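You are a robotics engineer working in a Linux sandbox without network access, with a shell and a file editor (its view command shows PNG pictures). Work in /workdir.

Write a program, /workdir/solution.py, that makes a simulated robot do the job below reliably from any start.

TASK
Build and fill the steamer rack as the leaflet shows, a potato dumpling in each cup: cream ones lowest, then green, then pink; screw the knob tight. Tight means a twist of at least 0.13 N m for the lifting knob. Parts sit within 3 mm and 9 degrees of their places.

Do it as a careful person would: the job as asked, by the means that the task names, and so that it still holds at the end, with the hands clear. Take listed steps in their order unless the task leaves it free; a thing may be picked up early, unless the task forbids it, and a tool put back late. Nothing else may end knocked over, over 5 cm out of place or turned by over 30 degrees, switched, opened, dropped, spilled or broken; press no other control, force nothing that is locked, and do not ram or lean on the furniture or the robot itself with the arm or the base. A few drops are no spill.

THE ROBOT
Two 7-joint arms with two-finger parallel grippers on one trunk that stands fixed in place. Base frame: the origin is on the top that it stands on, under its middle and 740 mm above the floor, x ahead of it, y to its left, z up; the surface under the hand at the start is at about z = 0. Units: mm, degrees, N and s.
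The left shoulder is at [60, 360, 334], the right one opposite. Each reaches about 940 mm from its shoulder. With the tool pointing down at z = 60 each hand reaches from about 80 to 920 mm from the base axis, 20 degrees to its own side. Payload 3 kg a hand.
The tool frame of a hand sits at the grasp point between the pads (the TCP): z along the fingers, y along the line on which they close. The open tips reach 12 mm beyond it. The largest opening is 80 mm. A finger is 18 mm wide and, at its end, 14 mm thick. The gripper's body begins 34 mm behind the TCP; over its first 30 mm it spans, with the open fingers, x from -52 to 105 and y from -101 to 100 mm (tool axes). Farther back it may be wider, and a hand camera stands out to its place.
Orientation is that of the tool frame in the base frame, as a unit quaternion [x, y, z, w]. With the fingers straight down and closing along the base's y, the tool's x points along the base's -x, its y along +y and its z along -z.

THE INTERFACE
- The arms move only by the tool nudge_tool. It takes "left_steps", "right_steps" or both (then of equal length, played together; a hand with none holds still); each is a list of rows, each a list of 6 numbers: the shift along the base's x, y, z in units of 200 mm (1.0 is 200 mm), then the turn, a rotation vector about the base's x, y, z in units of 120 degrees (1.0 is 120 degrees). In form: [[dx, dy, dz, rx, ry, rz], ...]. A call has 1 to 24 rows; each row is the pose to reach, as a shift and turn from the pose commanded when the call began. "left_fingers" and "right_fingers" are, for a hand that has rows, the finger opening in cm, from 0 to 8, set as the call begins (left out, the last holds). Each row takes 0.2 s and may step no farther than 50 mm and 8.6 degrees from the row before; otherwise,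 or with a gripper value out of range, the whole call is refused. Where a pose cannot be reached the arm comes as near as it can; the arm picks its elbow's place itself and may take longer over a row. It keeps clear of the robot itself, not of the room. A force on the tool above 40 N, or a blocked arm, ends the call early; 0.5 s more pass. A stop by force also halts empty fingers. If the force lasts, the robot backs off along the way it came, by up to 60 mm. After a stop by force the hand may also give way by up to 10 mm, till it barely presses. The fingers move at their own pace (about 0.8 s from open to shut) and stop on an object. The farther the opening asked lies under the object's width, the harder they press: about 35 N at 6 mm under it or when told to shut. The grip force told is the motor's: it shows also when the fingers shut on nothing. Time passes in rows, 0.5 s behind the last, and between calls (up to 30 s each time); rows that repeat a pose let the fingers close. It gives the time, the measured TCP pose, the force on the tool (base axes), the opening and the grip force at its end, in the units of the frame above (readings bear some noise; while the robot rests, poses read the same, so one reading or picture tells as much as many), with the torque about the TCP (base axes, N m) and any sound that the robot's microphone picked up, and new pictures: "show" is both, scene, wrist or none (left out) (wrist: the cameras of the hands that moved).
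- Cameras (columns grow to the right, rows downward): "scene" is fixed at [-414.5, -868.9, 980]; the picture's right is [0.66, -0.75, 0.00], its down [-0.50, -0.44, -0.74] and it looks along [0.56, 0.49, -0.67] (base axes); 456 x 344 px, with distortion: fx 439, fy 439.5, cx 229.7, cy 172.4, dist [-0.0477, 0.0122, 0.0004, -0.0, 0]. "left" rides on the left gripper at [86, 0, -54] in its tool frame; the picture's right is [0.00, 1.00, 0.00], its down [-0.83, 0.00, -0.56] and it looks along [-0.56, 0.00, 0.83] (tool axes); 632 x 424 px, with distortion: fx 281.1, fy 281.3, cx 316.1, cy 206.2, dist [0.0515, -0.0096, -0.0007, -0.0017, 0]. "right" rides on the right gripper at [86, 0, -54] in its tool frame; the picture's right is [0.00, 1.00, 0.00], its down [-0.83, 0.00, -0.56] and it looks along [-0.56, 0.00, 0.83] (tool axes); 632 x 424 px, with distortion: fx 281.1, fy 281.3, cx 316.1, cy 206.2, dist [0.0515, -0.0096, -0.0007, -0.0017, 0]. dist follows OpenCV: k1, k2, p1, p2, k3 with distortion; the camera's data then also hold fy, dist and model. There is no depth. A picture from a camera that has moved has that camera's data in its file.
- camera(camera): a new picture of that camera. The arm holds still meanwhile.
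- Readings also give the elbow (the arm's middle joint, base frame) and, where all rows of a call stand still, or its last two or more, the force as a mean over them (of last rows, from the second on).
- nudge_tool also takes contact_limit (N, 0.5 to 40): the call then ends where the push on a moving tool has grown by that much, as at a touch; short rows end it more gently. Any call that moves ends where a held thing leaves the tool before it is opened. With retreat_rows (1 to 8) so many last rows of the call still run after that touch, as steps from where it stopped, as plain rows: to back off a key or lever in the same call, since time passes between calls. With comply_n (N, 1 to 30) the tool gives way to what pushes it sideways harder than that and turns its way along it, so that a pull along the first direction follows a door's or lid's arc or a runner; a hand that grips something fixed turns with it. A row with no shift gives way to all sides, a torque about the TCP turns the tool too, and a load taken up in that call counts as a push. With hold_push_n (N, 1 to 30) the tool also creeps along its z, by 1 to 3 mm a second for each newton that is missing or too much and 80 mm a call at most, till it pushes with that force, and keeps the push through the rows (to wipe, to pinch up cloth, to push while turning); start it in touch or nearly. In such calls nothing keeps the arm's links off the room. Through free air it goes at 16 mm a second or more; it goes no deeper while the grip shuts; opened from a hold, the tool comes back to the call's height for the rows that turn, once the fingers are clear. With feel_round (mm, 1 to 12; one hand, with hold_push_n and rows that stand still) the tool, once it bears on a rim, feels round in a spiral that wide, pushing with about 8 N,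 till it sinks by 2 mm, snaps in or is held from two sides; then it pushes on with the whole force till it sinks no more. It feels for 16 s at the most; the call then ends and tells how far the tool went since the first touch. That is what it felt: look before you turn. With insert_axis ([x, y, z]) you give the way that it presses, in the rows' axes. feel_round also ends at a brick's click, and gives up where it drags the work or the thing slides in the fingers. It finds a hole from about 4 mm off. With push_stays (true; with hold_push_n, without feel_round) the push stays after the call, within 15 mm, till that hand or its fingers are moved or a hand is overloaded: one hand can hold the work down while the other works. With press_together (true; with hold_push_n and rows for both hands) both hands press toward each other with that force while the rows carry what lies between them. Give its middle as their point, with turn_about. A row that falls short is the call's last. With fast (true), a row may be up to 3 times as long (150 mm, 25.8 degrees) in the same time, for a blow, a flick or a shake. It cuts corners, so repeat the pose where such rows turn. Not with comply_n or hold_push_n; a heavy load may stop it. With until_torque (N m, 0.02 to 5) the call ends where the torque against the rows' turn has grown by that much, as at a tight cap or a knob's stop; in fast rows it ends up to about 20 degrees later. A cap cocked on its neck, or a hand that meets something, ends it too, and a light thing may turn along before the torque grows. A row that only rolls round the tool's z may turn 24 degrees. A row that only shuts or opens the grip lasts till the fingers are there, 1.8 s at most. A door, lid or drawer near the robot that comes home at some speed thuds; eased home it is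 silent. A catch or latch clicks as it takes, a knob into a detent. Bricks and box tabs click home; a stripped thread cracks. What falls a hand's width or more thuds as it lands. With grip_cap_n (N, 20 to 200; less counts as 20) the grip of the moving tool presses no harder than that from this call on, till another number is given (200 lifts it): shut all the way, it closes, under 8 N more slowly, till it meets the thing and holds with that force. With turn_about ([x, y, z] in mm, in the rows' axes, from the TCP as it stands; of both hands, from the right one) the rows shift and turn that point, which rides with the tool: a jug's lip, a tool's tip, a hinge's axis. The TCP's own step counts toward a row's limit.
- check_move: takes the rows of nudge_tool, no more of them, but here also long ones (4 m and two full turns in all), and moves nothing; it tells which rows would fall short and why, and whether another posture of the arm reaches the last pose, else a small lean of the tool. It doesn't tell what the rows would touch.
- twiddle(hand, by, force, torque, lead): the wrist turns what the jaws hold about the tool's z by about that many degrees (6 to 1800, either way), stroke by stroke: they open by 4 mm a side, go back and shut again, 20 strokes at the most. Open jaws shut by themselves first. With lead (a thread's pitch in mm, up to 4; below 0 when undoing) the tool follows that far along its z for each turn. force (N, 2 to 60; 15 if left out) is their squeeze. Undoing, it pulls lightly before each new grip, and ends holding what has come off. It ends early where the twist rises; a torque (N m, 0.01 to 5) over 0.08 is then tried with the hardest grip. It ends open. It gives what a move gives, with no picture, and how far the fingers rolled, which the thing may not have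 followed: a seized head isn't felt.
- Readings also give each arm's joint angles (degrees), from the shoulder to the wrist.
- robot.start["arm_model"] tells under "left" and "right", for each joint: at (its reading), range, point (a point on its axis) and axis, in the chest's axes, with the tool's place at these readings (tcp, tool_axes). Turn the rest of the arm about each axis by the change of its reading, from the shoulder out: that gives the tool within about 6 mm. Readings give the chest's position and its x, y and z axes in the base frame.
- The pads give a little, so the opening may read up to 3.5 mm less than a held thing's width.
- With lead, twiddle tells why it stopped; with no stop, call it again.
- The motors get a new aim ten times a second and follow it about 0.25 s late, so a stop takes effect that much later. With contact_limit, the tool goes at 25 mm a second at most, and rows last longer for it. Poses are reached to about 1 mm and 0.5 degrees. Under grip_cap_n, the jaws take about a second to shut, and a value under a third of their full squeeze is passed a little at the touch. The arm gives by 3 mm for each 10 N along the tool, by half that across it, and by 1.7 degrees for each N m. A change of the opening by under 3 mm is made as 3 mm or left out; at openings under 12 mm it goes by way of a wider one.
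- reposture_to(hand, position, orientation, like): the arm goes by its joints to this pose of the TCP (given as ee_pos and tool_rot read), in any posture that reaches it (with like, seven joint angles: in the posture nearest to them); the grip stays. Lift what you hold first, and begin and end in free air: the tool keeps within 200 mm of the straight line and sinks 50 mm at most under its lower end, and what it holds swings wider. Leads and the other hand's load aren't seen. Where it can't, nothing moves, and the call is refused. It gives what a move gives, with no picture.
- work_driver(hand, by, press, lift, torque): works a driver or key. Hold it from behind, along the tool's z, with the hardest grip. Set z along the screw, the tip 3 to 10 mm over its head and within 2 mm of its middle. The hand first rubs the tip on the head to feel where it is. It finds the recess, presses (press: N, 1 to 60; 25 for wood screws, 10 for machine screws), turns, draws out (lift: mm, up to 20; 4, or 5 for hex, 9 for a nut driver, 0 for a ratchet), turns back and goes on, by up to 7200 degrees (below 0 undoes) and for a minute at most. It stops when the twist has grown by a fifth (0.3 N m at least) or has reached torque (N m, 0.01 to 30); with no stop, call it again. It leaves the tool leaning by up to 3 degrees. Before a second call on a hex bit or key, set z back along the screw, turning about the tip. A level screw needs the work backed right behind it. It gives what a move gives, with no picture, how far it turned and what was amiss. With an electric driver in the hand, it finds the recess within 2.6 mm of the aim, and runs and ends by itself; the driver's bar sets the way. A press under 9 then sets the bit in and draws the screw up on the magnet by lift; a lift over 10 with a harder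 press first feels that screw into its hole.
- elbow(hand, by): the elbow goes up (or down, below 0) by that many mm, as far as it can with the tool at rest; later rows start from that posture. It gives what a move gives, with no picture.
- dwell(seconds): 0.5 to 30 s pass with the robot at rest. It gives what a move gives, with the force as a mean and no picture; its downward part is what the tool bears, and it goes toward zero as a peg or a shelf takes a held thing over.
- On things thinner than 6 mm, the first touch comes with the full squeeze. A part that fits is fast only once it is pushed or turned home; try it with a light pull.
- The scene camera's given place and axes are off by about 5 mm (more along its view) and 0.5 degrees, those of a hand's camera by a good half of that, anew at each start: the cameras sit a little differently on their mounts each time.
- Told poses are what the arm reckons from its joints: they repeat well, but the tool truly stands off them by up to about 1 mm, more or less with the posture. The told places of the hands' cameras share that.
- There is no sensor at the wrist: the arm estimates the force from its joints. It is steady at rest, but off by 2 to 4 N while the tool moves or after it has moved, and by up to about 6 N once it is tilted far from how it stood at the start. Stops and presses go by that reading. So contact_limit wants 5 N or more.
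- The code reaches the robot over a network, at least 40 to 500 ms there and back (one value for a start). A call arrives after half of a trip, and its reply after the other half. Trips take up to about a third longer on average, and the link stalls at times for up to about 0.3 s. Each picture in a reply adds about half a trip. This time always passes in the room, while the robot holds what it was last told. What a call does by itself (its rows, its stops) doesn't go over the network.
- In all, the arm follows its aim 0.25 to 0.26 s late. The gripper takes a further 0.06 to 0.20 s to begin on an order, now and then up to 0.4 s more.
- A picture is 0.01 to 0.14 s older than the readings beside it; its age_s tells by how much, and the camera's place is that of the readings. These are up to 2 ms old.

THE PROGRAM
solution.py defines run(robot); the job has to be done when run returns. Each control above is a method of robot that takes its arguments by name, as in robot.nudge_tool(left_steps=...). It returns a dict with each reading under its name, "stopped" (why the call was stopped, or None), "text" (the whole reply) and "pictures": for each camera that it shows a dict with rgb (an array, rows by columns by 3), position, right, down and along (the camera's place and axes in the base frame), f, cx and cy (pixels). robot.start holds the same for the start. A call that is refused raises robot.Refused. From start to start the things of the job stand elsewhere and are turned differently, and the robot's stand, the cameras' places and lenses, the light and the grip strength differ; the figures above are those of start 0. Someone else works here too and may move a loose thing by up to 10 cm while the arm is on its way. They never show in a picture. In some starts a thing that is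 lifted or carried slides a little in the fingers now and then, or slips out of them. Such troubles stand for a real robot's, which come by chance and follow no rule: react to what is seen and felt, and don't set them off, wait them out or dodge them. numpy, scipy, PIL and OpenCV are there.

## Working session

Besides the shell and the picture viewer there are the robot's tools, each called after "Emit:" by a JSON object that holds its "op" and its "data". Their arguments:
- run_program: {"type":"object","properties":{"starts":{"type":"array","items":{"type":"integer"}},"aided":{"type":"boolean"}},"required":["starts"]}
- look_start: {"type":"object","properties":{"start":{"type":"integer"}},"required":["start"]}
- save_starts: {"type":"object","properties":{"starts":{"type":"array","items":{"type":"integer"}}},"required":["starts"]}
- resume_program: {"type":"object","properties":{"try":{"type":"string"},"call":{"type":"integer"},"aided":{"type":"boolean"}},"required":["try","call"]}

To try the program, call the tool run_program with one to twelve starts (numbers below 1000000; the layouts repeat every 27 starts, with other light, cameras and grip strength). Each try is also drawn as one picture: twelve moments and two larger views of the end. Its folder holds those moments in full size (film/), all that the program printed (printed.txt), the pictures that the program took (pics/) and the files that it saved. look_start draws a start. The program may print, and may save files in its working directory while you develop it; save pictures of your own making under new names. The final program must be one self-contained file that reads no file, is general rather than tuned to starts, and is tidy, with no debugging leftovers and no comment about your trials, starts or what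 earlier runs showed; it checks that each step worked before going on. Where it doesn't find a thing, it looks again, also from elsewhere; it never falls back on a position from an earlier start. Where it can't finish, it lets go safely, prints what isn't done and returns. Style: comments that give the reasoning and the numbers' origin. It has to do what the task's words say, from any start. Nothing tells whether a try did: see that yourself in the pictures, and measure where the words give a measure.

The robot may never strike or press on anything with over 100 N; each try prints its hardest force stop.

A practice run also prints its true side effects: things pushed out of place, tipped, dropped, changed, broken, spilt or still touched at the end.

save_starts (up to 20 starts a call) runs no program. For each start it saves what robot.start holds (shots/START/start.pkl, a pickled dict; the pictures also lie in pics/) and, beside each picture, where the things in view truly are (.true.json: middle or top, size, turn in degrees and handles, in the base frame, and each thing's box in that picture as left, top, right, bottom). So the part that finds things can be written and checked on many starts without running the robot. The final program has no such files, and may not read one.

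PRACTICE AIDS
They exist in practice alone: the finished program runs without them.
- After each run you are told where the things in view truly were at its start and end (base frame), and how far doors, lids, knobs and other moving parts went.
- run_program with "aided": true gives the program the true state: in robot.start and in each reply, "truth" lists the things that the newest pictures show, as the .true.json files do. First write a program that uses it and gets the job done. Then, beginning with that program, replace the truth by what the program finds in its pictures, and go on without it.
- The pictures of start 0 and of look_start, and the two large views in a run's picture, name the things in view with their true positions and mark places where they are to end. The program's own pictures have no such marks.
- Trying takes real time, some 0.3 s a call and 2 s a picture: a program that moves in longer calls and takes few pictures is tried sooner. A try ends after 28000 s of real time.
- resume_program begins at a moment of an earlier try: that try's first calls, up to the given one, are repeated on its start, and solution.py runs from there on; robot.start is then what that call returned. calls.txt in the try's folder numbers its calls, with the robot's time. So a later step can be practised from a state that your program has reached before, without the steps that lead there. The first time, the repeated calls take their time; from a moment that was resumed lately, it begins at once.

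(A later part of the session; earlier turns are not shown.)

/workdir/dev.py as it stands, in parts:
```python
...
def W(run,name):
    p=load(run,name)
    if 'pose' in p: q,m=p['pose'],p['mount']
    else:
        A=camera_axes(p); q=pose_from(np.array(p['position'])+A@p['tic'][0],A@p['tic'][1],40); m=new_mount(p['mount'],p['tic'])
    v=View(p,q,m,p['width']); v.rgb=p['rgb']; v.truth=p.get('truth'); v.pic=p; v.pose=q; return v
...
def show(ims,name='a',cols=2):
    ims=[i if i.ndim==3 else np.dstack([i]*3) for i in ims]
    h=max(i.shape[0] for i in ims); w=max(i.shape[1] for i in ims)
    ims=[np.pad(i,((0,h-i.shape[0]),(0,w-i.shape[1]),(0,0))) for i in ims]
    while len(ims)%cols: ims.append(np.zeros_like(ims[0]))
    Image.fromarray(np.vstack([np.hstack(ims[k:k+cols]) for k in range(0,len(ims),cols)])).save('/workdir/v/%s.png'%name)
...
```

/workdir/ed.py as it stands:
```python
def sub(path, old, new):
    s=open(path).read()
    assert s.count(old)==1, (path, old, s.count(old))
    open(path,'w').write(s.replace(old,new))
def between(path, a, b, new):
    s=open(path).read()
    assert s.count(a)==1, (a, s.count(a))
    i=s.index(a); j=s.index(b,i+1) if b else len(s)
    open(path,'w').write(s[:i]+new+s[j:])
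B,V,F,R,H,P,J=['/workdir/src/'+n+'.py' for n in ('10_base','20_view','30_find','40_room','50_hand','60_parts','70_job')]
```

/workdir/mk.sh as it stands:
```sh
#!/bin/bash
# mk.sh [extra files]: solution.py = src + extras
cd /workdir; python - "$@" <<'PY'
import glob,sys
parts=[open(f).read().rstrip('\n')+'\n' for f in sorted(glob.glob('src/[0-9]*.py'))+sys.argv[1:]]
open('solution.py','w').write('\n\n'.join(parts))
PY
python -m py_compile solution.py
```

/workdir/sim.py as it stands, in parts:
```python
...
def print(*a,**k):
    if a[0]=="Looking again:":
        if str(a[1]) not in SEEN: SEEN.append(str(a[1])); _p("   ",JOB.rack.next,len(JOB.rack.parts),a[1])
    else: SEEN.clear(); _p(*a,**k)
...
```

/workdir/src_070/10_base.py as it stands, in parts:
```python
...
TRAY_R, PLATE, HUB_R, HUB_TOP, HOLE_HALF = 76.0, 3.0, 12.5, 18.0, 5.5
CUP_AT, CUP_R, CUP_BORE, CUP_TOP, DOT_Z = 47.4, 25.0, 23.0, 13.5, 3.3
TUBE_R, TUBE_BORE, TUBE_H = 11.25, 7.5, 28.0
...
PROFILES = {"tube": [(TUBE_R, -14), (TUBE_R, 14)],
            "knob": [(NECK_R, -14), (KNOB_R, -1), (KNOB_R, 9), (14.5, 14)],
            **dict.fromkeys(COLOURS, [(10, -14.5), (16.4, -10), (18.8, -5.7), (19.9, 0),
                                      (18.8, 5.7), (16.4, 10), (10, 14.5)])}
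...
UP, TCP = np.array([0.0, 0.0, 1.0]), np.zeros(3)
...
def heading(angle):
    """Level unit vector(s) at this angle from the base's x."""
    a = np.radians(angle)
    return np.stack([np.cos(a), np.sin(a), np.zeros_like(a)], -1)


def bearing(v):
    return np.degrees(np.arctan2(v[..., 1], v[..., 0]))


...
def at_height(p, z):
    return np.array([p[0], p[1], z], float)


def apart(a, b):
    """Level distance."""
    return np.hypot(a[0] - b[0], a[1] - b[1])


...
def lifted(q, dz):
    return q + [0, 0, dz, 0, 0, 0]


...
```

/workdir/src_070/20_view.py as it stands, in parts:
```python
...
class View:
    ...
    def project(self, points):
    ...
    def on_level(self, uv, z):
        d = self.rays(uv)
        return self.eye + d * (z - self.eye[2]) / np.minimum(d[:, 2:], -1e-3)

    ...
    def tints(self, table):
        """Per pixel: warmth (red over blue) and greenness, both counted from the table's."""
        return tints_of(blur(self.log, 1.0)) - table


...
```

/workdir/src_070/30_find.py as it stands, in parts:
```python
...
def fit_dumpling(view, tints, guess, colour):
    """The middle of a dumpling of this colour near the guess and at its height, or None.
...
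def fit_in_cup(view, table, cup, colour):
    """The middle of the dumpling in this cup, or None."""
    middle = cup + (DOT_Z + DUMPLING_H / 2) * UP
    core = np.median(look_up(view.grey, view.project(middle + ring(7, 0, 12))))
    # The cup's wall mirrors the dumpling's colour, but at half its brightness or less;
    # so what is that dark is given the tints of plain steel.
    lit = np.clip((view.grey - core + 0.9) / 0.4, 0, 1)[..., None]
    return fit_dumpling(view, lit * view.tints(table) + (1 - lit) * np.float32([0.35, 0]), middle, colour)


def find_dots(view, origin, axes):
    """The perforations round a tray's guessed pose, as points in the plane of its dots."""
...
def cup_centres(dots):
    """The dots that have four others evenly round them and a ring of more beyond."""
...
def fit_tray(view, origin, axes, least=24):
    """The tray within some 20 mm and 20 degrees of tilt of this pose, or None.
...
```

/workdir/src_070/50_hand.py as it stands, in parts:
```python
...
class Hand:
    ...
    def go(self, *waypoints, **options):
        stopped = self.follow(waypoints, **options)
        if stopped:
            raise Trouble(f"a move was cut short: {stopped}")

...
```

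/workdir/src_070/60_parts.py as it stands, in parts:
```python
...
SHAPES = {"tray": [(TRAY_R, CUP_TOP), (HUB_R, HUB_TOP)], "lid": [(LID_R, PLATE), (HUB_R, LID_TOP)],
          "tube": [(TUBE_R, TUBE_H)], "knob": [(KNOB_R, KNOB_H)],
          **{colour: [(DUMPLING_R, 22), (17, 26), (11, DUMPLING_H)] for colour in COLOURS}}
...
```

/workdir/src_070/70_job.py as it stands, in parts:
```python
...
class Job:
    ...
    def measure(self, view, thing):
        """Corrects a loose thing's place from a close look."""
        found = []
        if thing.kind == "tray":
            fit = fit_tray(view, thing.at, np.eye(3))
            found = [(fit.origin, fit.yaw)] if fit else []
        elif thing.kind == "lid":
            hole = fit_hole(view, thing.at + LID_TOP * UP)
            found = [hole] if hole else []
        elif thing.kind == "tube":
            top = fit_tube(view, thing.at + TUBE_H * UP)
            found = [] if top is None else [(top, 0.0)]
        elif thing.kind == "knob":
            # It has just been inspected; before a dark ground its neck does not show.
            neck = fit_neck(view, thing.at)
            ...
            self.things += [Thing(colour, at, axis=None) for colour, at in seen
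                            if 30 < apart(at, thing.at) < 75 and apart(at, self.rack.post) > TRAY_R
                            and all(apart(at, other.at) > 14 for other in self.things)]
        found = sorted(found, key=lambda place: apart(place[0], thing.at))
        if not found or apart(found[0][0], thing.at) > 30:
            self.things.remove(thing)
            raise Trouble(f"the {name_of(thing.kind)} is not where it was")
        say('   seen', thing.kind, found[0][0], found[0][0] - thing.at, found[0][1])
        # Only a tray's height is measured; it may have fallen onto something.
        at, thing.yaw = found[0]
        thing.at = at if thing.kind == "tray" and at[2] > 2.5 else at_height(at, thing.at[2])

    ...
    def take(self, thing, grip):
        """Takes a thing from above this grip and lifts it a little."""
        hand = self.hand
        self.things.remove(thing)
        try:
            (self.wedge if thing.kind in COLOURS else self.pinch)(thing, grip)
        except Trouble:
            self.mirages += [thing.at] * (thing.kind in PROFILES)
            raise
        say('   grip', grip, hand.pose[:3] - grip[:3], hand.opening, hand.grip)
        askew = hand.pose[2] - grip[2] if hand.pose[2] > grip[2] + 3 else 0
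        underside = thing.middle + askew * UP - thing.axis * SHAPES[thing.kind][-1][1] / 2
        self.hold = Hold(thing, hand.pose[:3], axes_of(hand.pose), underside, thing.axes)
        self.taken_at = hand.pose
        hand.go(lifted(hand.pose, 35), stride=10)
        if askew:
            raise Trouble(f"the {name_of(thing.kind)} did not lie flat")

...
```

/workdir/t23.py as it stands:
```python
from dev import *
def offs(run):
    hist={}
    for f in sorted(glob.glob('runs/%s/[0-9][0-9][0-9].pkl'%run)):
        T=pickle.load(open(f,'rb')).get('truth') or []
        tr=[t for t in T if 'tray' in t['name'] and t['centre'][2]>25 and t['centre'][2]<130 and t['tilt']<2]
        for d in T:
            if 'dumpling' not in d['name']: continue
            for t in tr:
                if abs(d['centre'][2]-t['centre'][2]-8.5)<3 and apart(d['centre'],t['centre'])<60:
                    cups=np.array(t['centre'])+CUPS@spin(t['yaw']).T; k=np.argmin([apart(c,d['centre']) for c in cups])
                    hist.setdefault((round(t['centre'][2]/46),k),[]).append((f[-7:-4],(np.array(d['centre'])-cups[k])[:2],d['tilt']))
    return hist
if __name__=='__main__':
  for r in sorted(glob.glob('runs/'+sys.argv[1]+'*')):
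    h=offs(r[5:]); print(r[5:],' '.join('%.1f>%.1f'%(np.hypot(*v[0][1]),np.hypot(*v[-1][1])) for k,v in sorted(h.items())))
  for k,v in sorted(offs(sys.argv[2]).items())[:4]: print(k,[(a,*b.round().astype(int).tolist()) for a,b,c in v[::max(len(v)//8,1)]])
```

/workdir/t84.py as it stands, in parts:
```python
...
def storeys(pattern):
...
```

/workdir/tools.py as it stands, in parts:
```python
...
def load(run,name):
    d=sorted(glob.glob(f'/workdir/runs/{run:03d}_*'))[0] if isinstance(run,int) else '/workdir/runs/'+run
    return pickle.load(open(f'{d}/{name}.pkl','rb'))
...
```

```bash
cd /workdir; cat dev.py; ls runs/070_start182 | grep -v pkl | head; ls runs/070_start182/pics | sed -n '380,420p'
```

```text
import glob, pickle, os, sys
from tools import load, save, plane
exec(''.join(open(f).read() for f in sorted(glob.glob('/workdir/src/[0-9]*.py'))))
np.set_printoptions(suppress=True,precision=2,linewidth=170)
def camera_axes(p): return Rotation.from_matrix(np.column_stack([p["right"], p["down"], p["along"]])).as_matrix()
def new_mount(m,tic):
    return np.r_[tic[1].T@(m[:3]-tic[0]),Rotation.from_matrix(tic[1].T@turned(m[3:])).as_rotvec(degrees=True)]
R7=['007_start%d'%s for s in (29,34,39,44,49)]
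def u8(a,lo,hi): return (np.clip((np.nan_to_num(a)-lo)/(hi-lo),0,1)*255).astype(np.uint8)
def W(run,name):
    p=load(run,name)
    if 'pose' in p: q,m=p['pose'],p['mount']
    else:
        A=camera_axes(p); q=pose_from(np.array(p['position'])+A@p['tic'][0],A@p['tic'][1],40); m=new_mount(p['mount'],p['tic'])
    v=View(p,q,m,p['width']); v.rgb=p['rgb']; v.truth=p.get('truth'); v.pic=p; v.pose=q; return v
from PIL import Image
def show(ims,name='a',cols=2):
    ims=[i if i.ndim==3 else np.dstack([i]*3) for i in ims]
    h=max(i.shape[0] for i in ims); w=max(i.shape[1] for i in ims)
    ims=[np.pad(i,((0,h-i.shape[0]),(0,w-i.shape[1]),(0,0))) for i in ims]
    while len(ims)%cols: ims.append(np.zeros_like(ims[0]))
    Image.fromarray(np.vstack([np.hstack(ims[k:k+cols]) for k in range(0,len(ims),cols)])).save('/workdir/v/%s.png'%name)
def crop(v,p,half=60,z=3):
    c=v.project(p); M=np.array([[z,0,-z*(c[0]-half)],[0,z,-z*(c[1]-half)]],float)
    return cv2.warpAffine(v.rgb,M,(2*half*z,2*half*z),flags=cv2.INTER_CUBIC)
say=print
def offline(run,k,pic,yaw=None):
    """A Job without a robot, at state k, with the hand where it took this picture."""
    st=pickle.load(open('/workdir/runs/%s/state%02d.pkl'%(run,k),'rb')); job=Job.__new__(Job)
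    job.table,job.leaflet,job.board=st['table'],st['leaflet'],st['board']; job.shunned=[]; job.rack_in_doubt=False; job.hold=None
    job.things=[Thing(**{k:v for k,v in t.items() if k!="shifted"}) for t in st['things']]; job.rack=Rack(); job.rack.__dict__.update(st['rack'])
    h=job.hand=Hand.__new__(Hand); h.mount=new_mount(st['mount'],st['tic']) if 'tic' in st else st['mount']; v=W(run,pic)
    h.pose=pose_from(v.tcp,v.tool_axes,st['yaw'] if yaw is None else yaw); h.opening=v.pic['width']
    return job
arm.txt
calls.txt
film
film.png
log.txt
pics
printed.txt
solution.py
1606_right.png
1611_right.json
1611_right.png
1616_right.json
1616_right.png
1619_right.json
1619_right.png
161_right.json
161_right.png
1622_right.json
1622_right.png
1625_right.json
1625_right.png
1628_right.json
1628_right.png
1634_right.json
1634_right.png
1638_right.json
1638_right.png
1643_right.json
1643_right.png
1647_right.json
1647_right.png
164_right.json
164_right.png
1650_right.json
1650_right.png
1653_right.json
1653_right.png
1656_right.json
1656_right.png
1659_right.json
1659_right.png
1663_right.json
1663_right.png
1666_right.json
1666_right.png
1670_right.json
1670_right.png
1673_right.json
1673_right.png
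```

```bash
cd /workdir; sed -n 520,1062p src/70_job.py
```

```text
    def still_holds(self):
        """A dumpling is too soft to be felt; its colour has to show between the pads."""
        kind = self.hold.thing.kind
        if kind not in COLOURS:
            return self.hand.opening > 15
        return colour_share(self.hand.look(), self.table, self.hand.point(self.hold.middle), kind) > 0.6

    def check_hold(self, view):
        """Measures how the held thing sits in the fingers."""
        thing = self.hold.thing
        at, axes = self.hold.seen_from(view)
        if thing.kind == "tray":
            fit = fit_tray(view, at, axes)
            at, axes = (fit.origin, fit.axes) if fit else (None, None)
        elif thing.kind in COLOURS:
            rise = DUMPLING_H / 2 * axes[:, 2]
            middle = fit_dumpling(view, view.tints(self.table), at + rise, thing.kind)
            at = middle - rise if middle is not None and apart(middle - rise, at) < 6 else None
        elif thing.kind == "knob":
            # Before a dark ground its neck does not show; the opening tells that it is held.
            neck = fit_neck(view, at)
            if neck is not None and apart(neck, at) > 2:
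                # It has slid down, which makes it seem nearer.
                neck = view.eye + (neck - view.eye) * apart(at, view.eye) / apart(neck, view.eye)
            at = neck if neck is not None else at if self.still_holds() else None
        elif thing.kind == "lid":
            top = LID_TOP * axes[:, 2]
            hole, yaw, clearness = fit_square([view], at + top, [(HOLE_HALF, (at + top)[2])], 2.4)
            say('   square', clearness)
            at = hole - top if clearness > 1.4 else None
            axes = spin(wrap(yaw - bearing(axes[:, 0]), 90)) @ axes
        else:
            top = TUBE_H * axes[:, 2]
            end, clearness = fit_rings(view, at + top, (TUBE_BORE, TUBE_R), 5)
            say('   rings', clearness)
            at = end - top if clearness > 1.5 else None
        if at is None:
            raise Trouble(f"the {name_of(thing.kind)} is not in the fingers as it was")
        say('   in hand', at - self.hold.seen_from(view)[0], np.degrees(Rotation.from_matrix(axes @ self.hold.seen_from(view)[1].T).as_rotvec()))
        self.hold = Hold(thing, view.tcp, view.tool_axes, at, axes)

    # ------------------------------------------------------------ making room

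    def gets_shut_in(self, thing):
        """Whether the next storey would shut in this tube, or the full rack this lid or knob."""
        if thing.shifted or thing.kind not in ("tube", "lid", "knob"):
            return False
        if thing.kind == "tube":
            return self.plan_regrip(thing, self.room([thing], STOREY))[1] <= 2
        full = self.room(self.things, LID_RIM - self.rack.seat)
        return self.plan_part(thing, GRIPS[thing.kind][2], full)[1] <= 4

    def awkward_thing(self):
        """The thing, if any, that has to be shifted before the next step."""
        kind = self.rack.next
        at_hand = [thing for thing in self.things if thing.kind == kind and not self.is_stray(thing)]
        for thing in self.things:
            # The lid covers the post, and so is the last chance to move the rack out of the way.
            pressing = kind == "lid" or thing.on_tray or thing.kind == kind and not at_hand
            if ((self.is_stray(thing) or kind in ("tray", "lid") and self.gets_shut_in(thing))
                    and (pressing or self.plan_regrip(thing)[1] > 2)):
                return thing
        if kind in GRIPS and all(self.plan_part(thing, GRIPS[kind][2])[1] <= 2 for thing in at_hand):
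            return self.easiest(self.loose(kind))
        return None

    def easiest(self, things):
        return max(things, key=lambda thing: self.plan_regrip(thing)[1])

    def free(self, thing):
        """Sets a thing aside; where it is shut in, first a neighbour or else the rack."""
        for other in sorted(self.things, key=lambda other: apart(other.at, thing.at)):
            near = apart(other.at, thing.at) < SHAPES[other.kind][0][0] + 60
            if near and self.plan_regrip(other)[1] > 1:
                return self.move_aside(other)
        if "lid" in self.rack.parts or apart(thing.at, self.rack.post) > 180:
            raise Trouble(f"there is no room to take the {name_of(thing.kind)}")
        return self.stand_rack([thing])

    def move_aside(self, thing):
        if thing.kind not in PROFILES:
            grip = self.hover(thing, lambda: self.plan_regrip(thing))
        else:
            grip, margin = self.plan_regrip(thing) if self.inspect(thing) else (None, 0)
            if margin < 1:
                raise Trouble(f"the {name_of(thing.kind)} does not lie as it did")
            say('   regrip', thing.kind, thing.at, thing.axis, grip, margin)
            self.open_to(opening_for(thing.kind))
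            self.travel(lifted(grip, 32), 32)
        self.take(thing, grip)
        self.set_aside()

    def free_place(self):
        """A pose that sets the held thing down as upright as can be, where it can be taken
        again also from beside the full rack; or None."""
        hold, kind = self.hold, self.hold.thing.kind
        room = self.room(growth=LID_RIM - self.rack.seat)
        pitch, radius = righting(kind, hold.axes[:, 2])[1], SHAPES[kind][0][0]
        spots = np.array([at_height(SHOULDER, 0) + out * heading(way)
                          for out in range(380, 600, 30) for way in range(-20, 80, 5)])
        gaps = room.gap(spots + UP, radius + 80) - radius
        # The best have room round them, are easy to reach, and lie under the first sweep.
        costs = abs(apart(spots.T, SHOULDER) - 450) / 5 + np.maximum(spots[:, 0] - 520, 0) / 2 - gaps
        for k in np.argsort(costs)[:24]:
            places = poses_for(spots[k], hold.middle, YAWS, pitch)
            places[:, 2] = max(depth_below(hold.points(), pitch), finger_depth(pitch) + 1.5)
            place, margin = best_of(places, room, hand_points(self.wide), 50)
            there = Thing(kind, spots[k], bearing(axes_of(place) @ hold.axes[:, 0]))
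            if gaps[k] > 8 and margin > 2 and (
                    kind in COLOURS or self.plan_part(there, GRIPS[kind][2], room)[1] > 4):
                say('   aside', spots[k], gaps[k], place, margin)
                return place
        return None

    def set_aside(self):
        """Sets the held thing down in a free place, or else where it came from."""
        hand, hold, thing = self.hand, self.hold, self.hold.thing
        place = self.free_place()
        place, support = (self.taken_at, thing.at[2]) if place is None else (place, 0)
        self.travel(lifted(place, 35), 35)
        hand.feel_down(34.5, 8)
        thing.at, thing.shifted = at_height(hand.point(hold.middle), support), True
        if thing.kind in PROFILES:
            thing.axis = None
        else:
            thing.yaw = bearing((axes_of(hand.pose) @ hold.axes)[:, 0])
        self.things.append(thing)
        self.let_go()
        hand.go(lifted(hand.pose, 30), stride=8)

    # ------------------------------------------------------------ parts on the post

    def lowest_on_post(self, poses):
        """Of these poses with a part on its seat, the best one, raised as far as it takes
        for the camera to stay above the post; the part slides down the rest by itself."""
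        room = self.room()
        for rest in range(0, 60, 3):
            best, margin = best_of(lifted(poses, rest), room, HAND_BODY,
                                   POST_TOP + 8 - self.rack.seat - rest)
            if margin > 2:
                return best, rest
        raise Trouble("the hand has no room at the post")

    def thread(self, kind):
        """Sets the held part on the post and lowers it."""
        hand, rack = self.hand, self.rack
        yaws = np.arange(0, 360, 10.0) if kind == "tube" else rack.yaw + np.arange(4) * 90
        lowest, rest = self.lowest_on_post(self.hold.poses(at_height(rack.post, rack.seat), yaws))
        part_yaw = bearing((axes_of(lowest) @ self.hold.axes)[:, 0])
        say('   lowest', lowest, rest)

        def over(z):
            return self.hold.carry(at_height(rack.post, z), part_yaw, lowest[3])

        def underside():
            return hand.point(self.hold.at)[2]

        self.travel(over(POST_TOP + 8), POST_TOP + 8 - rack.seat - rest)
        self.check_hold(hand.look())
        hand.go(over(POST_TOP + 3), stride=5)
        hand.centre(self.hold.at, at_height(rack.post, POST_TOP + 3), 0.8)
        if hand.feel_down(POST_TOP - POST_SHOULDER):
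            raise Trouble(f"the {kind} met the stud")
        for _ in range(4):
            view = hand.look()
            self.check_hold(view)
            studs = find_studs(view, rack.post, 2.5)
            say('   stud', [s - rack.post for s in studs], hand.point(self.hold.at) - rack.post)
            if studs:
                rack.post = at_height(min(studs, key=lambda stud: apart(stud, rack.post)), 0)
            elif not self.troubles:
                raise Trouble("the stud does not show in the hole")
            hand.centre(self.hold.at, at_height(rack.post, POST_SHOULDER + 3), 0.35)
            # Small circles on the way down let the chamfer guide the part in.
            row = np.arange(1, 24)
            size = 1.4 * np.clip(np.minimum(row, 22 - row) / 2, 0, 1)
            self.threaded = True
            hand.shift(size[:, None] * heading(60.0 * row) - np.outer(np.minimum(row / 22, 1) * 9, UP),
                       contact_limit=12)
            self.check_hold(hand.look())
            say('   wiggled', hand.point(self.hold.at) - rack.post, hand.force)
            if underside() < POST_SHOULDER - 3:
                break
            self.threaded = False
            hand.go(over(POST_SHOULDER + 3), stride=2)
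        else:
            raise Trouble(f"the {kind} catches on the post's shoulder")
        # The post keeps the part level, so from here on the hand only goes down.
        hand.shift(np.outer([1, 1, 1], at_height(rack.post - hand.point(self.hold.at), 0)))
        hand.follow([lifted(hand.pose, rack.seat + rest + 0.5 - underside())],
                    stride=5, contact_limit=10)
        say('   lowered', hand.point(self.hold.at) - rack.post, hand.force)

    def is_seated(self, kind):
        """Whether a part of this kind lies on the rack's seat."""
        hand, rack = self.hand, self.rack
        seat = at_height(rack.post, rack.seat)
        if kind == "tray":
            self.travel(self.eye_at(at_height(seat + 20 * heading(rack.yaw), 330), -30))
            fit = fit_tray(hand.look(), seat, spin(rack.yaw))
            say('   seated', *([fit.origin - seat, wrap(fit.yaw - rack.yaw, 90), fit.tilt] if fit else []))
            if not fit or np.linalg.norm(fit.origin - seat) > 2.5 or fit.tilt > 4:
                return False
            rack.twist, rack.filled, self.retakes = wrap(fit.yaw - rack.yaw, 90), set(), 0
            return True
        if kind == "knob":
            return self.look_at_knob() is not None
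        looks = [hand.aimed_at(seat, 290 - rack.seat / 2, way, 0)
                 for way in rack.yaw + np.arange(-180, 271, 90)]
        self.travel(self.best_look(np.array(looks)))
        view = hand.look()
        if kind == "tube":
            return tube_shows(view, seat + TUBE_H * UP)
        rim, clearness = fit_rings(view, seat + PLATE * UP, (LID_R,), 3)
        say('   lid', rim - seat, clearness)
        return clearness > 1.4 and np.linalg.norm(rim - seat - PLATE * UP) < 4

    def add_part(self, kind):
        if kind != "tube":
            self.find_post()
        self.take_part(kind)
        self.thread(kind)
        self.let_go()
        if not self.is_seated(kind):
            raise Trouble(f"the {kind} is not on its seat")
        self.rack.parts.append(kind)

    # ------------------------------------------------------------ dumplings

    def plan_dumpling(self, colour):
        """The next cup, its dumpling, and the poses to take it and to set it down, which are
        None if there are none.

        A dumpling stays upright if both poses have the same pitch. The cups on the robot's
        side and the dumplings near its shoulder allow few pitches, so all are matched up."""
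        rack, dumplings = self.rack, self.loose(colour)
        # One that lies astray on the tray is in the way, and so goes first.
        dumplings = [d for d in dumplings if d.on_tray][:1] or dumplings
        room = self.room(dumplings if len(dumplings) == 1 else (), rims=False)
        grips = {(dumpling, pitch): self.plan_grip(dumpling, pitch)
                 for dumpling in dumplings for pitch in DUMPLING_PITCHES}
        cups, plans = sorted(set(range(4)) - rack.filled), {}
        cups = [cup for cup in cups if apart(rack.cups()[cup], dumplings[0].at) < 10] or cups
        for cup in cups:
            places = {pitch: best_of(self.at_cup(rack.cups()[cup], dumpling_in_hand(pitch), YAWS, pitch),
                                     room, hand_points(DUMPLING_OPEN), OVER_POST - rack.floor - 20)
                      for pitch in DUMPLING_PITCHES}
            for dumpling in dumplings:
                options = [(min(here, there, 7) + (here + there) / 20 - abs(lean - pitch) / 4
                            - abs(pitch + 25) / 60 - abs(place[3] - grip[3]) / 300, grip, place)
                           for lean, (place, there) in places.items()
                           for (other, pitch), (grip, here) in grips.items()
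                           if other is dumpling and min(here, there) > 1 and abs(lean - pitch) < 30]
                plans[cup, dumpling] = max(options, key=lambda o: o[0], default=(-50, None, None))
        count = min(len(cups), len(dumplings))
        matches = [list(zip(order, chosen)) for order in permutations(cups, count)
                   for chosen in combinations(dumplings, count)]
        match = max(matches, key=lambda pairs: sum(-np.exp(-plans[pair][0] / 3) for pair in pairs))
        # The easiest goes first: that makes room round the others.
        cup, dumpling = max(match, key=lambda pair: plans[pair][0])
        say('   margins', np.array([plans[p][0] for p in match]))
        return cup, dumpling, *plans[cup, dumpling][1:]

    def plan_grip(self, dumpling, pitch):
        poses = poses_for(dumpling.at + DUMPLING_H / 2 * UP, dumpling_in_hand(pitch), YAWS, pitch)
        if dumpling.on_tray:
            poses = self.at_cup(dumpling.at, dumpling_in_hand(pitch), YAWS, pitch)
        room = self.room([dumpling], rims=not dumpling.on_tray)
        return best_of(poses, room, hand_points(DUMPLING_OPEN), 50)

    def find_cup(self, view, cup):
        """The cup's middle as seen from here; a turn of the hand shifts it by a mm or two."""
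        rack = self.rack
        for centre in cup_centres(find_dots(view, at_height(rack.post, rack.floor), np.eye(3))):
            if apart(centre, rack.cups()[cup]) < 5:
                say('   dots', centre - rack.cups()[cup])
                return at_height(centre, rack.floor)
        say('   NO DOTS')
        if apart(self.find_rack(view), rack.post) > 5:
            raise Trouble("the rack has been moved")
        return rack.cups()[cup]

    def at_cup(self, middle, held, yaws, pitch):
        """Poses with this point of the tool's frame over a cup's middle and the fingertips
        just above its rim; a dumpling falls the last 3 mm."""
        poses = poses_for(middle, held, yaws, pitch)
        poses[:, 2] = self.rack.floor + CUP_TOP + finger_depth(pitch) + 1.2
        return poses

    def sits_well(self, cup):
        """Whether the dumpling lies in the middle of this cup's rim, seen from close above.
        A fit that fails is tried again from higher up."""
        hand, rack, middle = self.hand, self.rack, self.rack.cups()[cup]
        for height in (135, 170, 260):
            looks = poses_for(middle + height * UP, hand.in_sight(0), YAWS, -34)
            look, margin = best_of(looks, self.room(), hand_points(hand.opening), 50)
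            if margin > 3:
                self.travel(look)
                view = hand.look()
                rim, _, share = fit_circle(view, view.light, middle + CUP_TOP * UP, CUP_BORE, 3.0)
                at = fit_in_cup(view, self.table, middle, rack.colour)
                say('   in cup', cup, height, rim - middle, share, None if at is None else apart(at, rim), view.name)
                if at is not None and share > 0.4:
                    return apart(at, rim) < WELL_PLACED + 0.2 * self.retakes
        return self.retakes > 2

    def count_cups(self, view):
        """Notes which cups of the top tray are well filled. Its other dumplings count as loose,
        and so are taken up and set down anew; one that fell may have knocked its neighbours."""
        rack = self.rack
        floors = dict(enumerate(rack.cups() + DOT_Z * UP))
        taken = {cup for cup, at in floors.items()
                 if colour_share(view, self.table, at + DUMPLING_H / 2 * UP, rack.colour) > 0.6}
        if len(rack.filled) == 4 and not taken:
            raise Trouble("something covers the cups")
        rack.filled &= taken
        astray = [floors[cup] for cup in taken - rack.filled]
        astray += [at for colour, at in find_dumplings(view, self.table, rack.floor + DOT_Z)
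                   if colour == rack.colour and apart(at, rack.post) < TRAY_R
                   and all(apart(at, floors[cup]) > 25 for cup in taken)]
        say('   cups', taken, rack.filled, astray)
        self.things = [thing for thing in self.things if not thing.on_tray]
        self.things += [Thing(rack.colour, at, axis=UP if self.doubt(at) else None) for at in astray]
        for cup in [cup for cup in sorted(rack.filled) if not self.sits_well(cup)]:
            rack.filled.remove(cup)
            self.things.append(Thing(rack.colour, floors[cup]))
            self.retakes += 1

    def look_past_dumpling(self):
        """A view that shows the dumpling still held. If it seems to have shifted, it has
        slid straight down, so the first measure of it stands."""
        hold, view = self.hold, self.hand.look()
        self.check_hold(view)
        self.hold = hold
        return view

    def set_in_cup(self, cup, place):
        hand, rack, colour = self.hand, self.rack, self.hold.thing.kind
        self.travel(lifted(place, OVER_POST - place[2]), OVER_POST - place[2])
        middle = self.find_cup(self.look_past_dumpling(), cup)
        hand.go(lifted(place, 30), stride=20)
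        hand.raise_elbow()
        # With cup and dumpling both seen from close by, the camera's errors cancel.
        middle = fit_cup(self.look_past_dumpling(), middle, rack.yaw + rack.twist)
        place = self.at_cup(middle, self.hold.middle, [place[3]], place[4])[0]
        hand.go(lifted(place, 11), stride=7)
        hand.centre(TCP, place[:3] + 7 * UP, 0.5)
        hand.shift(np.outer([0.3, 0.6, 0.9, 1, 1, 1], (place[2] - hand.pose[2]) * UP))
        self.let_go()
        hand.go(lifted(hand.pose, 40), stride=15)
        at = fit_in_cup(hand.look(), self.table, middle, colour)
        say('   placed', None if at is None else spin(place[3]).T @ (at - middle))
        if at is None:
            raise Trouble("the dumpling is not in its cup")
        rack.filled.add(cup)

    def add_dumpling(self, colour):
        rack = self.rack
        cup, dumpling, grip, place = self.plan_dumpling(colour)
        say('   plan', cup, dumpling.at, grip, place)
        if grip is None:
            return self.free(dumpling) if rack.stands_well(1) else self.stand_rack()
        self.take(dumpling, self.hover(dumpling, lambda: self.plan_grip(dumpling, grip[4])))
        self.check_hold(self.hand.look())
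        self.set_in_cup(cup, place)
        if len(rack.filled) == 4:
            self.count_cups(self.look_down_on_rack())

    # ------------------------------------------------------------ the knob

    def look_at_knob(self):
        """The knob's gap, seen from 30 degrees above the level so that its head hides nothing."""
        self.travel(self.eye_at(at_height(self.rack.post, POST_SHOULDER), 26, 170))
        return knob_gap(self.hand.look(), self.rack.post)

    def find_lid(self, view):
        """The middle of the lid on the rack, which has to be where it was."""
        middle, clearness = fit_rings(view, at_height(self.rack.post, LID_RIM), (LID_R,), 12)
        say('   lid', middle - self.rack.post, clearness)
        if clearness < 1.3 or apart(middle, self.rack.post) > 5:
            raise Trouble("the rack has been moved")
        return at_height(middle, 0)

    def add_knob(self):
        """Sets the knob on the stud, which enters it by 7 mm before the thread begins.
        It is let go halfway, since from in the thread it would jolt the dumplings."""
        hand, top = self.hand, at_height(self.rack.post, POST_TOP)

        def entered():
            return POST_TOP - hand.point(self.hold.at)[2]

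        self.take_part("knob")
        self.travel(best_of(self.hold.poses(top + 20 * UP, np.arange(0, 360, 10.0)), self.room(),
                            HAND_BODY, 20)[0], 28)
        view = hand.look()
        self.check_hold(view)
        self.find_lid(view)
        hand.go(lifted(hand.pose, -14), stride=5, contact_limit=10)
        hand.centre(self.hold.at, top + 3 * UP, 0.4)
        hand.feel_down(4.3 - entered())
        say('   knob', hand.point(self.hold.at) - self.rack.post)
        if entered() < 2.5:
            hand.nudge([hand.pose] * 3, hold_push_n=6, feel_round=4)
            say('   felt', hand.point(self.hold.at) - self.rack.post)
        if entered() < 2.5:
            raise Trouble("the knob does not go over the stud")
        self.let_go()
        self.rack.parts.append("knob")

    def tighten(self):
        """Screws the knob down, with the hand's axis on the post's so as not to drag the rack."""
        hand, rack = self.hand, self.rack
        gap = self.look_at_knob()
        if gap is None:
            rack.parts.remove("knob")
            raise Trouble("the knob is not on the stud")
        yaw = bearing(rack.post - SHOULDER) + 30
        self.open_to(GRIPS["knob"][0])
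        self.travel(pose(at_height(rack.post, POST_TOP + KNOB_H + 20), yaw, 0), 40)
        for twist in TWISTS:
            rack.post = self.find_lid(hand.look())
            grip = at_height(rack.post, KNOB_SEAT + max(gap, 0) + 20)
            hand.go(pose(grip, yaw, 0), stride=12, contact_limit=10)
            hand.centre(TCP, grip, 0.4)
            reply = hand.note(self.robot.twiddle(hand=hand.side, by=1000, force=20, torque=twist,
                                                 lead=THREAD_PITCH))
            say('   twiddled', hand.pose - np.r_[rack.post, 0, 0, 0], reply["stopped"], reply["fingers rolled"], reply["strokes"])
            gap -= reply["fingers rolled"] / 360 * THREAD_PITCH
            stop = reply["stopped"] or ""
            if stop:
                break
        if "twist" in stop and gap < 1.5:
            hand.note(self.robot.twiddle(hand=hand.side, by=20, force=20, torque=LAST_TWIST))
        gap = self.look_at_knob()
        if "twist" not in stop or gap is None or gap > 1.5:
            raise Trouble("the knob has not come tight on its seat")
        rack.tight = True

    # ------------------------------------------------------------ the whole

    def prepare(self):
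        # The left hand starts over the work; it is not needed and waits out of the way.
        self.left.go(pose([380, 480, 500], 0, 0))
        views = self.survey()
        self.calibrate()
        for view in views:
            view.remount(self.hand.mount)
        self.take_stock(views)
        self.find_post()
        self.ready = True

    def step(self):
        rack, kind = self.rack, self.rack.next
        self.hand.unwind(self.room())
        for thing in [t for t in self.things if t.axis is None or t.kind == kind == "knob"]:
            # What stays missing may lie under something, and come to light later.
            if not self.inspect(thing) and self.unseen(thing.kind) > 0 and self.doubt(thing.at) < 2:
                raise Trouble(f"the {name_of(thing.kind)} is not where it seemed to be")
        # Once begun, the rack is moved only if it stands far off or the work does not get on.
        leeway = 1.5 if rack.parts and self.troubles < 2 else 1
        if kind in ("tray", "tube", *COLOURS) and not rack.stands_well(leeway):
            self.stand_rack()
        elif awkward := self.awkward_thing():
            self.free(awkward)
        elif kind in COLOURS:
            self.add_dumpling(kind)
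        elif kind == "knob":
            self.add_knob()
        elif kind == "twist":
            self.tighten()
        else:
            self.add_part(kind)

    def free_hand(self):
        """Sets down what the hand still holds; a part that is round the post would jam
        if pulled, and is left to slide down."""
        if self.hold and not self.threaded and self.still_holds():
            self.set_aside()
        self.let_go()

    def recover(self):
        """Frees the hand and looks at everything anew."""
        rack = self.rack
        self.shunned += [] if self.goal is None else [self.goal]
        self.hand.unfold(self.room())
        self.rack_in_doubt = True
        self.free_hand()
        view = self.look_down_on_rack()
        self.rack_in_doubt = False
        if "knob" not in rack.parts:
            self.find_post()
        # A part that left the fingers over the post may have found its seat all the same.
        if rack.next in STACK and self.is_seated(rack.next):
            rack.parts.append(rack.next)
        elif rack.parts and "lid" not in rack.parts:
            self.count_cups(view)
        self.survey()

    def work(self):
        """Does step after step, 22 if all goes well; gives up after twelve troubles with one."""
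        setbacks = []
        for _ in range(100):
            stage = len(self.rack.parts), len(self.rack.filled)
            if self.rack.next is None or setbacks.count(stage) >= 12:
                return
            try:
                if not self.ready:
                    self.prepare()
                elif self.troubles:
                    self.recover()
                self.goal = None
                mark(self)
                if self.rack.next:
                    self.step()
                self.troubles = 0
            # A fit to a picture that shows nothing of use ends in a ValueError.
            except (Trouble, self.robot.Refused, ValueError) as trouble:
                print("Looking again:", trouble)
                mark(self)
                self.troubles += 1
                setbacks.append(stage)

    def withdraw(self):
        hand = self.hand
        try:
            self.free_hand()
            if self.rack.post is not None:
                self.travel(self.eye_at(at_height(self.rack.post, 420), -20))
        except (Trouble, self.robot.Refused):
            # What is still held is lowered till it rests on something.
            for _ in range(10 if self.hold else 0):
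                if hand.shift(np.outer(range(1, 21), -2 * UP), contact_limit=6):
                    break
            self.let_go()
            hand.follow([lifted(hand.pose, 100)])


def run(robot):
    job = Job(robot)
    job.work()
    job.withdraw()
    if job.rack.next:
        print("Not done: the leaflet's steps from the", name_of(job.rack.next), "on.")
```

```bash
cd /workdir; cat > t101.py <<'E'
from dev import *
r='070_start182'
ims=[W(r,n).rgb for n in ('141','147','193','194','195','199')]
show(ims,cols=2)
E
python3 t101.py
```

```text
(no output)
```

View /workdir/v/a.png

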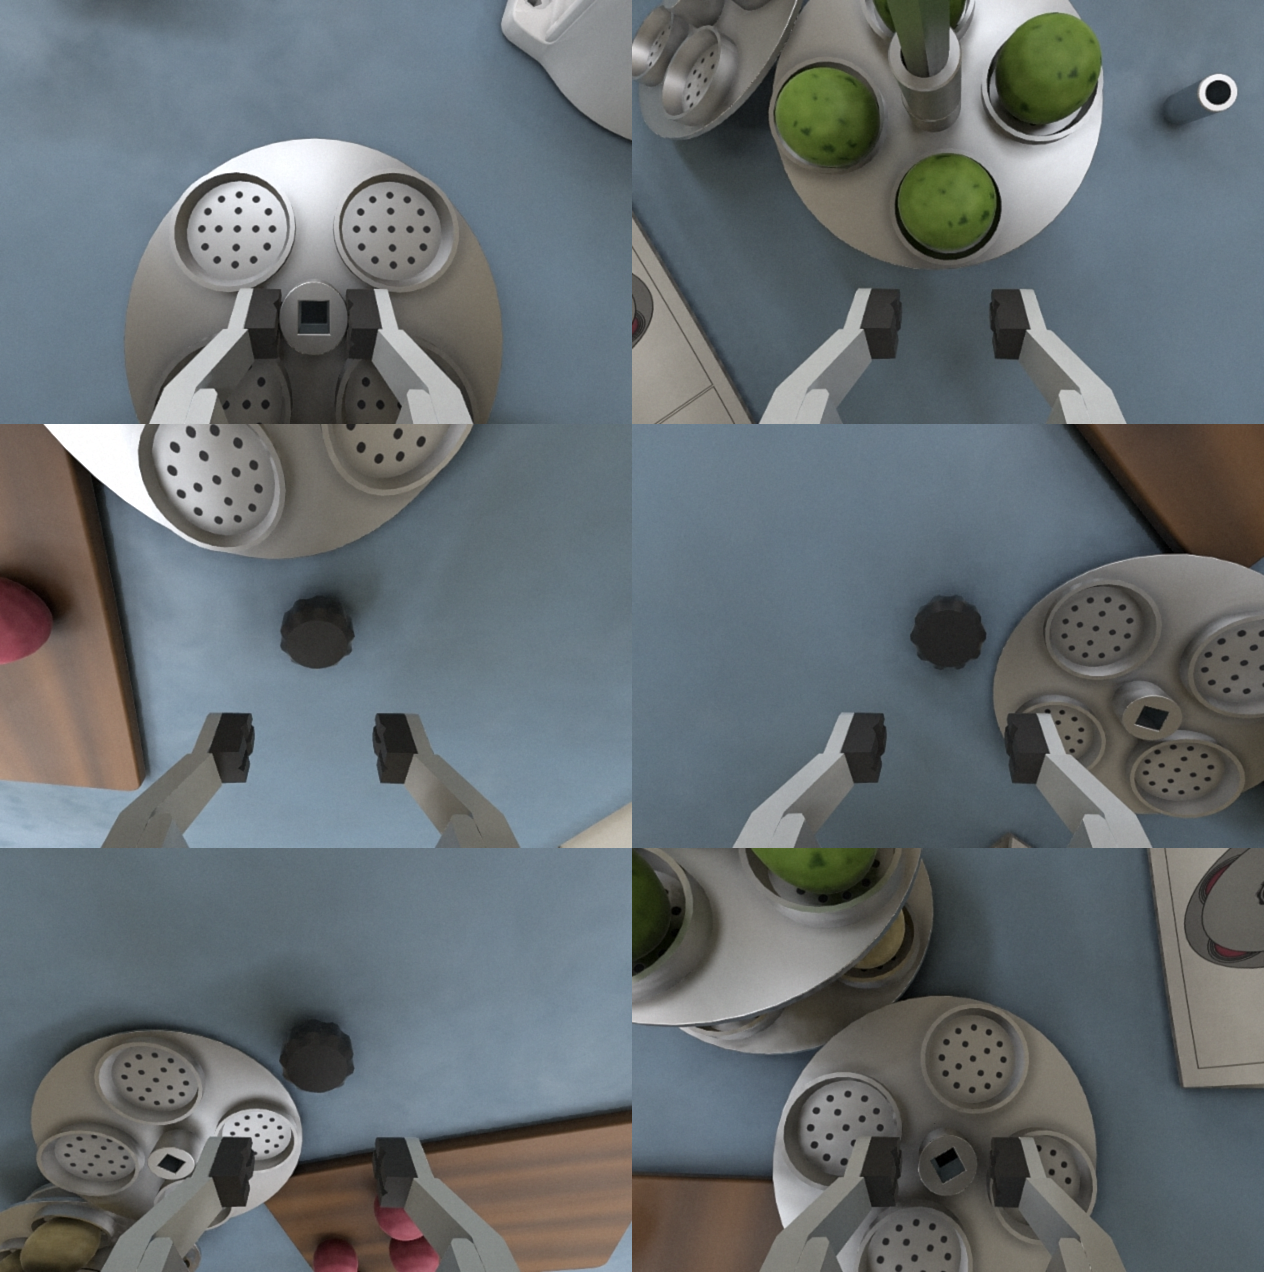

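```bash
cd /workdir; cat > t102.py <<'E'
from dev import *
r='070_start182'
st=pickle.load(open('runs/%s/state24.pkl'%r,'rb'))
for t in st['things']:
    if t['kind'] in('tray','knob','tube','lid'): print(t)
print(st['rack'])
v=W(r,'199'); print(v.pose)
for t in v.truth or []:
    if 'tray' in t['name'] or 'foot' in t['name']: print({k:t[k] for k in ('name','centre','yaw','tilt','size') if k in t})
at=[t for t in st['things'] if t['kind']=='tray'][0]['at']
for z in (0,8,15,22,30):
    o=v.on_level(v.project(at),z)[0]
    d=find_dots(v,o,np.eye(3)); c=cup_centres(d)
    f=fit_tray(v,o,np.eye(3))
    print(z,len(d),len(c),None if f is None else (f.origin,f.tilt,f.yaw,len(f.model)))
    f=fit_tray(v,at_height(at,z),np.eye(3))
    print('   ',None if f is None else (f.origin,f.tilt,f.yaw,len(f.model)))
E
python3 t102.py | cut -c1-250
```

```text
{'kind': 'lid', 'at': array([452.88, 214.77,   0.  ]), 'yaw': 0.0, 'axis': array([0., 0., 1.]), 'shifted': False}
{'kind': 'tray', 'at': array([ 487.2 , -335.54,    0.  ]), 'yaw': 0.0, 'axis': array([0., 0., 1.]), 'shifted': False}
{'kind': 'tube', 'at': array([ 246.47, -149.79,    0.  ]), 'yaw': 0.0, 'axis': array([0., 0., 1.]), 'shifted': False}
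{'kind': 'knob', 'at': array([ 522., -440.,    0.]), 'yaw': 0.0, 'axis': None, 'shifted': False}
{'post': array([ 404.78, -214.31,    0.  ]), 'yaw': np.float64(22.565354971990637), 'parts': ['tray', 'tube', 'tray', 'tube'], 'twist': np.float64(0.04700992619733313), 'filled': {0, 1, 2, 3}, 'tight': False}
[ 488.   -338.4    54.1   -90.27  -44.97   -0.03]
{'name': 'steamer foot', 'centre': [405.0, -215.0, 94.0], 'yaw': -67.0, 'tilt': 0, 'size': [136.0, 136.0, 189.0]}
{'name': 'steamer tray', 'centre': [405.0, -214.0, 33.0], 'yaw': -67.0, 'tilt': 0, 'size': [152.0, 152.0, 18.0]}
{'name': 'steamer tray', 'centre': [404.0, -214.0, 79.0], 'yaw': -66.0, 'tilt': 0, 'size': [152.0, 152.0, 18.0]}
0 60 1 None
    None
8 67 1 (array([ 487.12, -336.21,   13.75]), np.float64(10.621808961447385), np.float64(28.631810509786806), 38)
    (array([ 487.13, -336.21,   13.77]), np.float64(10.647171570603629), np.float64(28.643002113880343), 38)
15 68 1 (array([ 487.13, -336.21,   13.77]), np.float64(10.477464279834098), np.float64(28.651281647301825), 38)
    (array([ 487.13, -336.21,   13.77]), np.float64(10.477665492409175), np.float64(28.651259027388868), 38)
22 68 1 (array([ 487.13, -336.21,   13.77]), np.float64(10.476307894444622), np.float64(28.651177242368302), 38)
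    (array([ 487.13, -336.21,   13.77]), np.float64(10.478780606251972), np.float64(28.65083073811518), 38)
30 68 1 None
    None
```

```bash
cd /workdir; cat t92.py; python3 t92.py 070_start182 2>&1 | cut -c1-200 | head -40; python3 t92.py 070_start178 2>&1 | cut -c1-200 | head -30
```

```text
exec(open('t23.py').read().split("if __name__")[0])
for r in sys.argv[1:]:
    h=offs(r); print(r)
    for k,v in sorted(h.items(),key=lambda kv:-np.hypot(*kv[1][-1][1]))[:2]:
        out=[];last=None
        for n,o,t in v:
            if last is None or np.hypot(*(o-last))>1.3: out.append('%s:(%.1f %.1f t%d)'%(n,*o,t)); last=o
        print(' ',k,' '.join(out[:30]),'| last',v[-1][0], 'mean of last 5',np.mean([x[1] for x in v[-5:]],0))
070_start182
  (1, np.int64(2)) 085:(-0.1 0.2 t0) 166:(0.9 -3.8 t1) | last 384 mean of last 5 [ 0.95 -3.76]
  (1, np.int64(1)) 075:(-0.8 0.1 t0) 166:(0.2 -2.9 t1) | last 384 mean of last 5 [-0.76 -2.95]
070_start178
  (2, np.int64(2)) 132:(1.0 -1.0 t0) 198:(1.9 -2.3 t0) | last 198 mean of last 5 [ 1.14 -1.28]
  (1, np.int64(2)) 067:(-0.0 -1.0 t0) | last 198 mean of last 5 [-0.28 -0.94]
```

```bash
cd /workdir; cat > e9.py <<'E'
from ed import *
sub(B,"CUP_AT, CUP_R, CUP_BORE, CUP_TOP, DOT_Z = 47.4, 25.0, 23.0, 13.5, 3.3","CUP_AT, CUP_BORE, CUP_TOP, DOT_Z = 47.4, 23.0, 13.5, 3.3")
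sub(F,"""    return fit_dumpling(view, lit * view.tints(table) + (1 - lit) * np.float32([0.35, 0]), middle, colour)
""","""    tints = lit * view.tints(table) + (1 - lit) * np.float32([0.35, 0])
    return fit_dumpling(view, tints, middle, colour)
""")
sub(J,"""            fit = fit_tray(view, thing.at, np.eye(3))
            found = [(fit.origin, fit.yaw)] if fit else []
""","""            # It may have fallen onto something, or lean on the rack.
            fits = (fit_tray(view, thing.at + dz * UP, np.eye(3)) for dz in (0, 12, 24))
            found = [(fit.origin, fit.yaw) for fit in islice(filter(None, fits), 1)]
""")
sub(J,"        # Only a tray's height is measured; it may have fallen onto something.\n","        # Only a tray's height is measured.\n")
sub(J,"""        hand.go(lifted(hand.pose, 35), stride=10)
        if askew:
""","""        # A tray or lid that leans on the rack has to come out from under its upper storeys.
        under = TRAY_R + SHAPES[thing.kind][0][0] + 4 - apart(thing.at, self.rack.post)
        if under > 0 and self.rack.parts and thing.kind not in PROFILES:
            out = np.r_[under * heading(bearing(thing.at - self.rack.post)), 0, 0, 0]
            hand.go(lifted(hand.pose, 8), lifted(hand.pose + out, 12), stride=4)
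        hand.go(lifted(hand.pose, 35), stride=10)
        if askew:
""")
E
python3 e9.py; grep -n "CUP_R\b" src/*; cat res.sh; cat ex_res.py
```

```text
#!/bin/bash
# res.sh RUN K TROUBLES STEPS CALL [extra]: dev build that resumes at state K of RUN and does so many marks
cd /workdir; cat > ex_res.py <<EOT
_mark=mark
class Enough(Exception): pass
def mark(job):
    _mark(job)
    if _k[0]>$4: raise Enough
def run(robot):
    robot=Counted(robot); robot.n=$5
    job=restore(robot,pickle.load(open('/workdir/runs/$1/state%02d.pkl'%$2,'rb'))); job.ready=True; job.troubles=$3
    try: job.work()
    except Enough: pass
    job.withdraw()
EOT
./mk.sh dbg.py $6 ex_res.py
_mark=mark
class Enough(Exception): pass
def mark(job):
    _mark(job)
    if _k[0]>2: raise Enough
def run(robot):
    robot=Counted(robot); robot.n=787
    job=restore(robot,pickle.load(open('/workdir/runs/043_start111/state%02d.pkl'%22,'rb'))); job.ready=True; job.troubles=0
    try: job.work()
    except Enough: pass
    job.withdraw()
```

```bash
cd /workdir; ./res.sh 070_start182 24 0 3 891; python3 -c "import ast;ast.parse(open('solution.py').read())"; sed -n 889,893p runs/070_start182/calls.txt | cut -c1-150
```

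```text
889 1460.2 s check_move
890 1463.2 s nudge_tool
891 1463.4 s camera
892 1466.5 s check_move
893 1469.6 s nudge_tool
```

Emit:
{"op": "resume_program", "data": {"try": "070_start182", "call": 891, "aided": true}}

```text
start 182: the program ran to its end; ended at 1658 s after 120 calls; force stops 0; side effects: none; picture: runs/071_start182/film.png
truly, at the start (base frame, mm): steamer foot middle [386.0, -217.0, 94.0], turned -103.0 degrees; plain dumpling middle [229.0, -582.0, 25.0], turned -93.0 degrees; plain dumpling middle [373.0, -590.0, 25.0], turned -93.0 degrees; plain dumpling middle [301.0, -586.0, 25.0], turned -93.0 degrees; plain dumpling middle [236.0, -446.0, 25.0], turned -93.0 degrees; steamer tray middle [246.0, -22.0, 9.0], turned -93.0 degrees; spacer tube middle [247.0, -149.0, 14.0], turned -72.0 degrees; spinach dumpling middle [376.0, -522.0, 25.0], turned -93.0 degrees; spinach dumpling middle [384.0, -386.0, 25.0], turned -93.0 degrees; spinach dumpling middle [233.0, -514.0, 25.0], turned -93.0 degrees; spinach dumpling middle [305.0, -518.0, 25.0], turned -93.0 degrees; steamer tray middle [473.0, -7.0, 9.0], turned -92.0 degrees; spacer tube middle [217.0, -200.0, 14.0], turned -98.0 degrees; beet dumpling middle [308.0, -450.0, 25.0], turned -93.0 degrees; beet dumpling middle [380.0, -454.0, 25.0], turned -93.0 degrees; beet dumpling middle [240.0, -378.0, 25.0], turned -93.0 degrees
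truly, at the end (base frame, mm): steamer foot middle [405.0, -215.0, 94.0], turned -67.0 degrees; plain dumpling middle [387.0, -259.0, 42.0], turned -148.0 degrees; steamer tray middle [405.0, -214.0, 33.0], turned -67.0 degrees; spacer tube middle [404.0, -215.0, 148.0], turned -102.0 degrees; spinach dumpling middle [388.0, -257.0, 88.0], turned -142.0 degrees; spinach dumpling middle [361.0, -198.0, 88.0], turned -22.0 degrees; steamer tray middle [404.0, -214.0, 79.0], turned -66.0 degrees; beet dumpling middle [308.0, -450.0, 25.0], turned -93.0 degrees; beet dumpling middle [380.0, -454.0, 25.0], turned -93.0 degrees; beet dumpling middle [240.0, -378.0, 24.0], turned -93.0 degrees; beet dumpling middle [449.0, -233.0, 133.0], turned -48.0 degrees; steamer tray middle [405.0, -215.0, 125.0], turned 113.0 degrees; drip cover middle [453.0, 215.0, 7.0], turned -75.0 degrees; lifting knob middle [522.0, -440.0, 14.0], turned -89.0 degrees; steamer leaflet middle [708.0, -94.0, 133.0], turned -90.0 degrees
```

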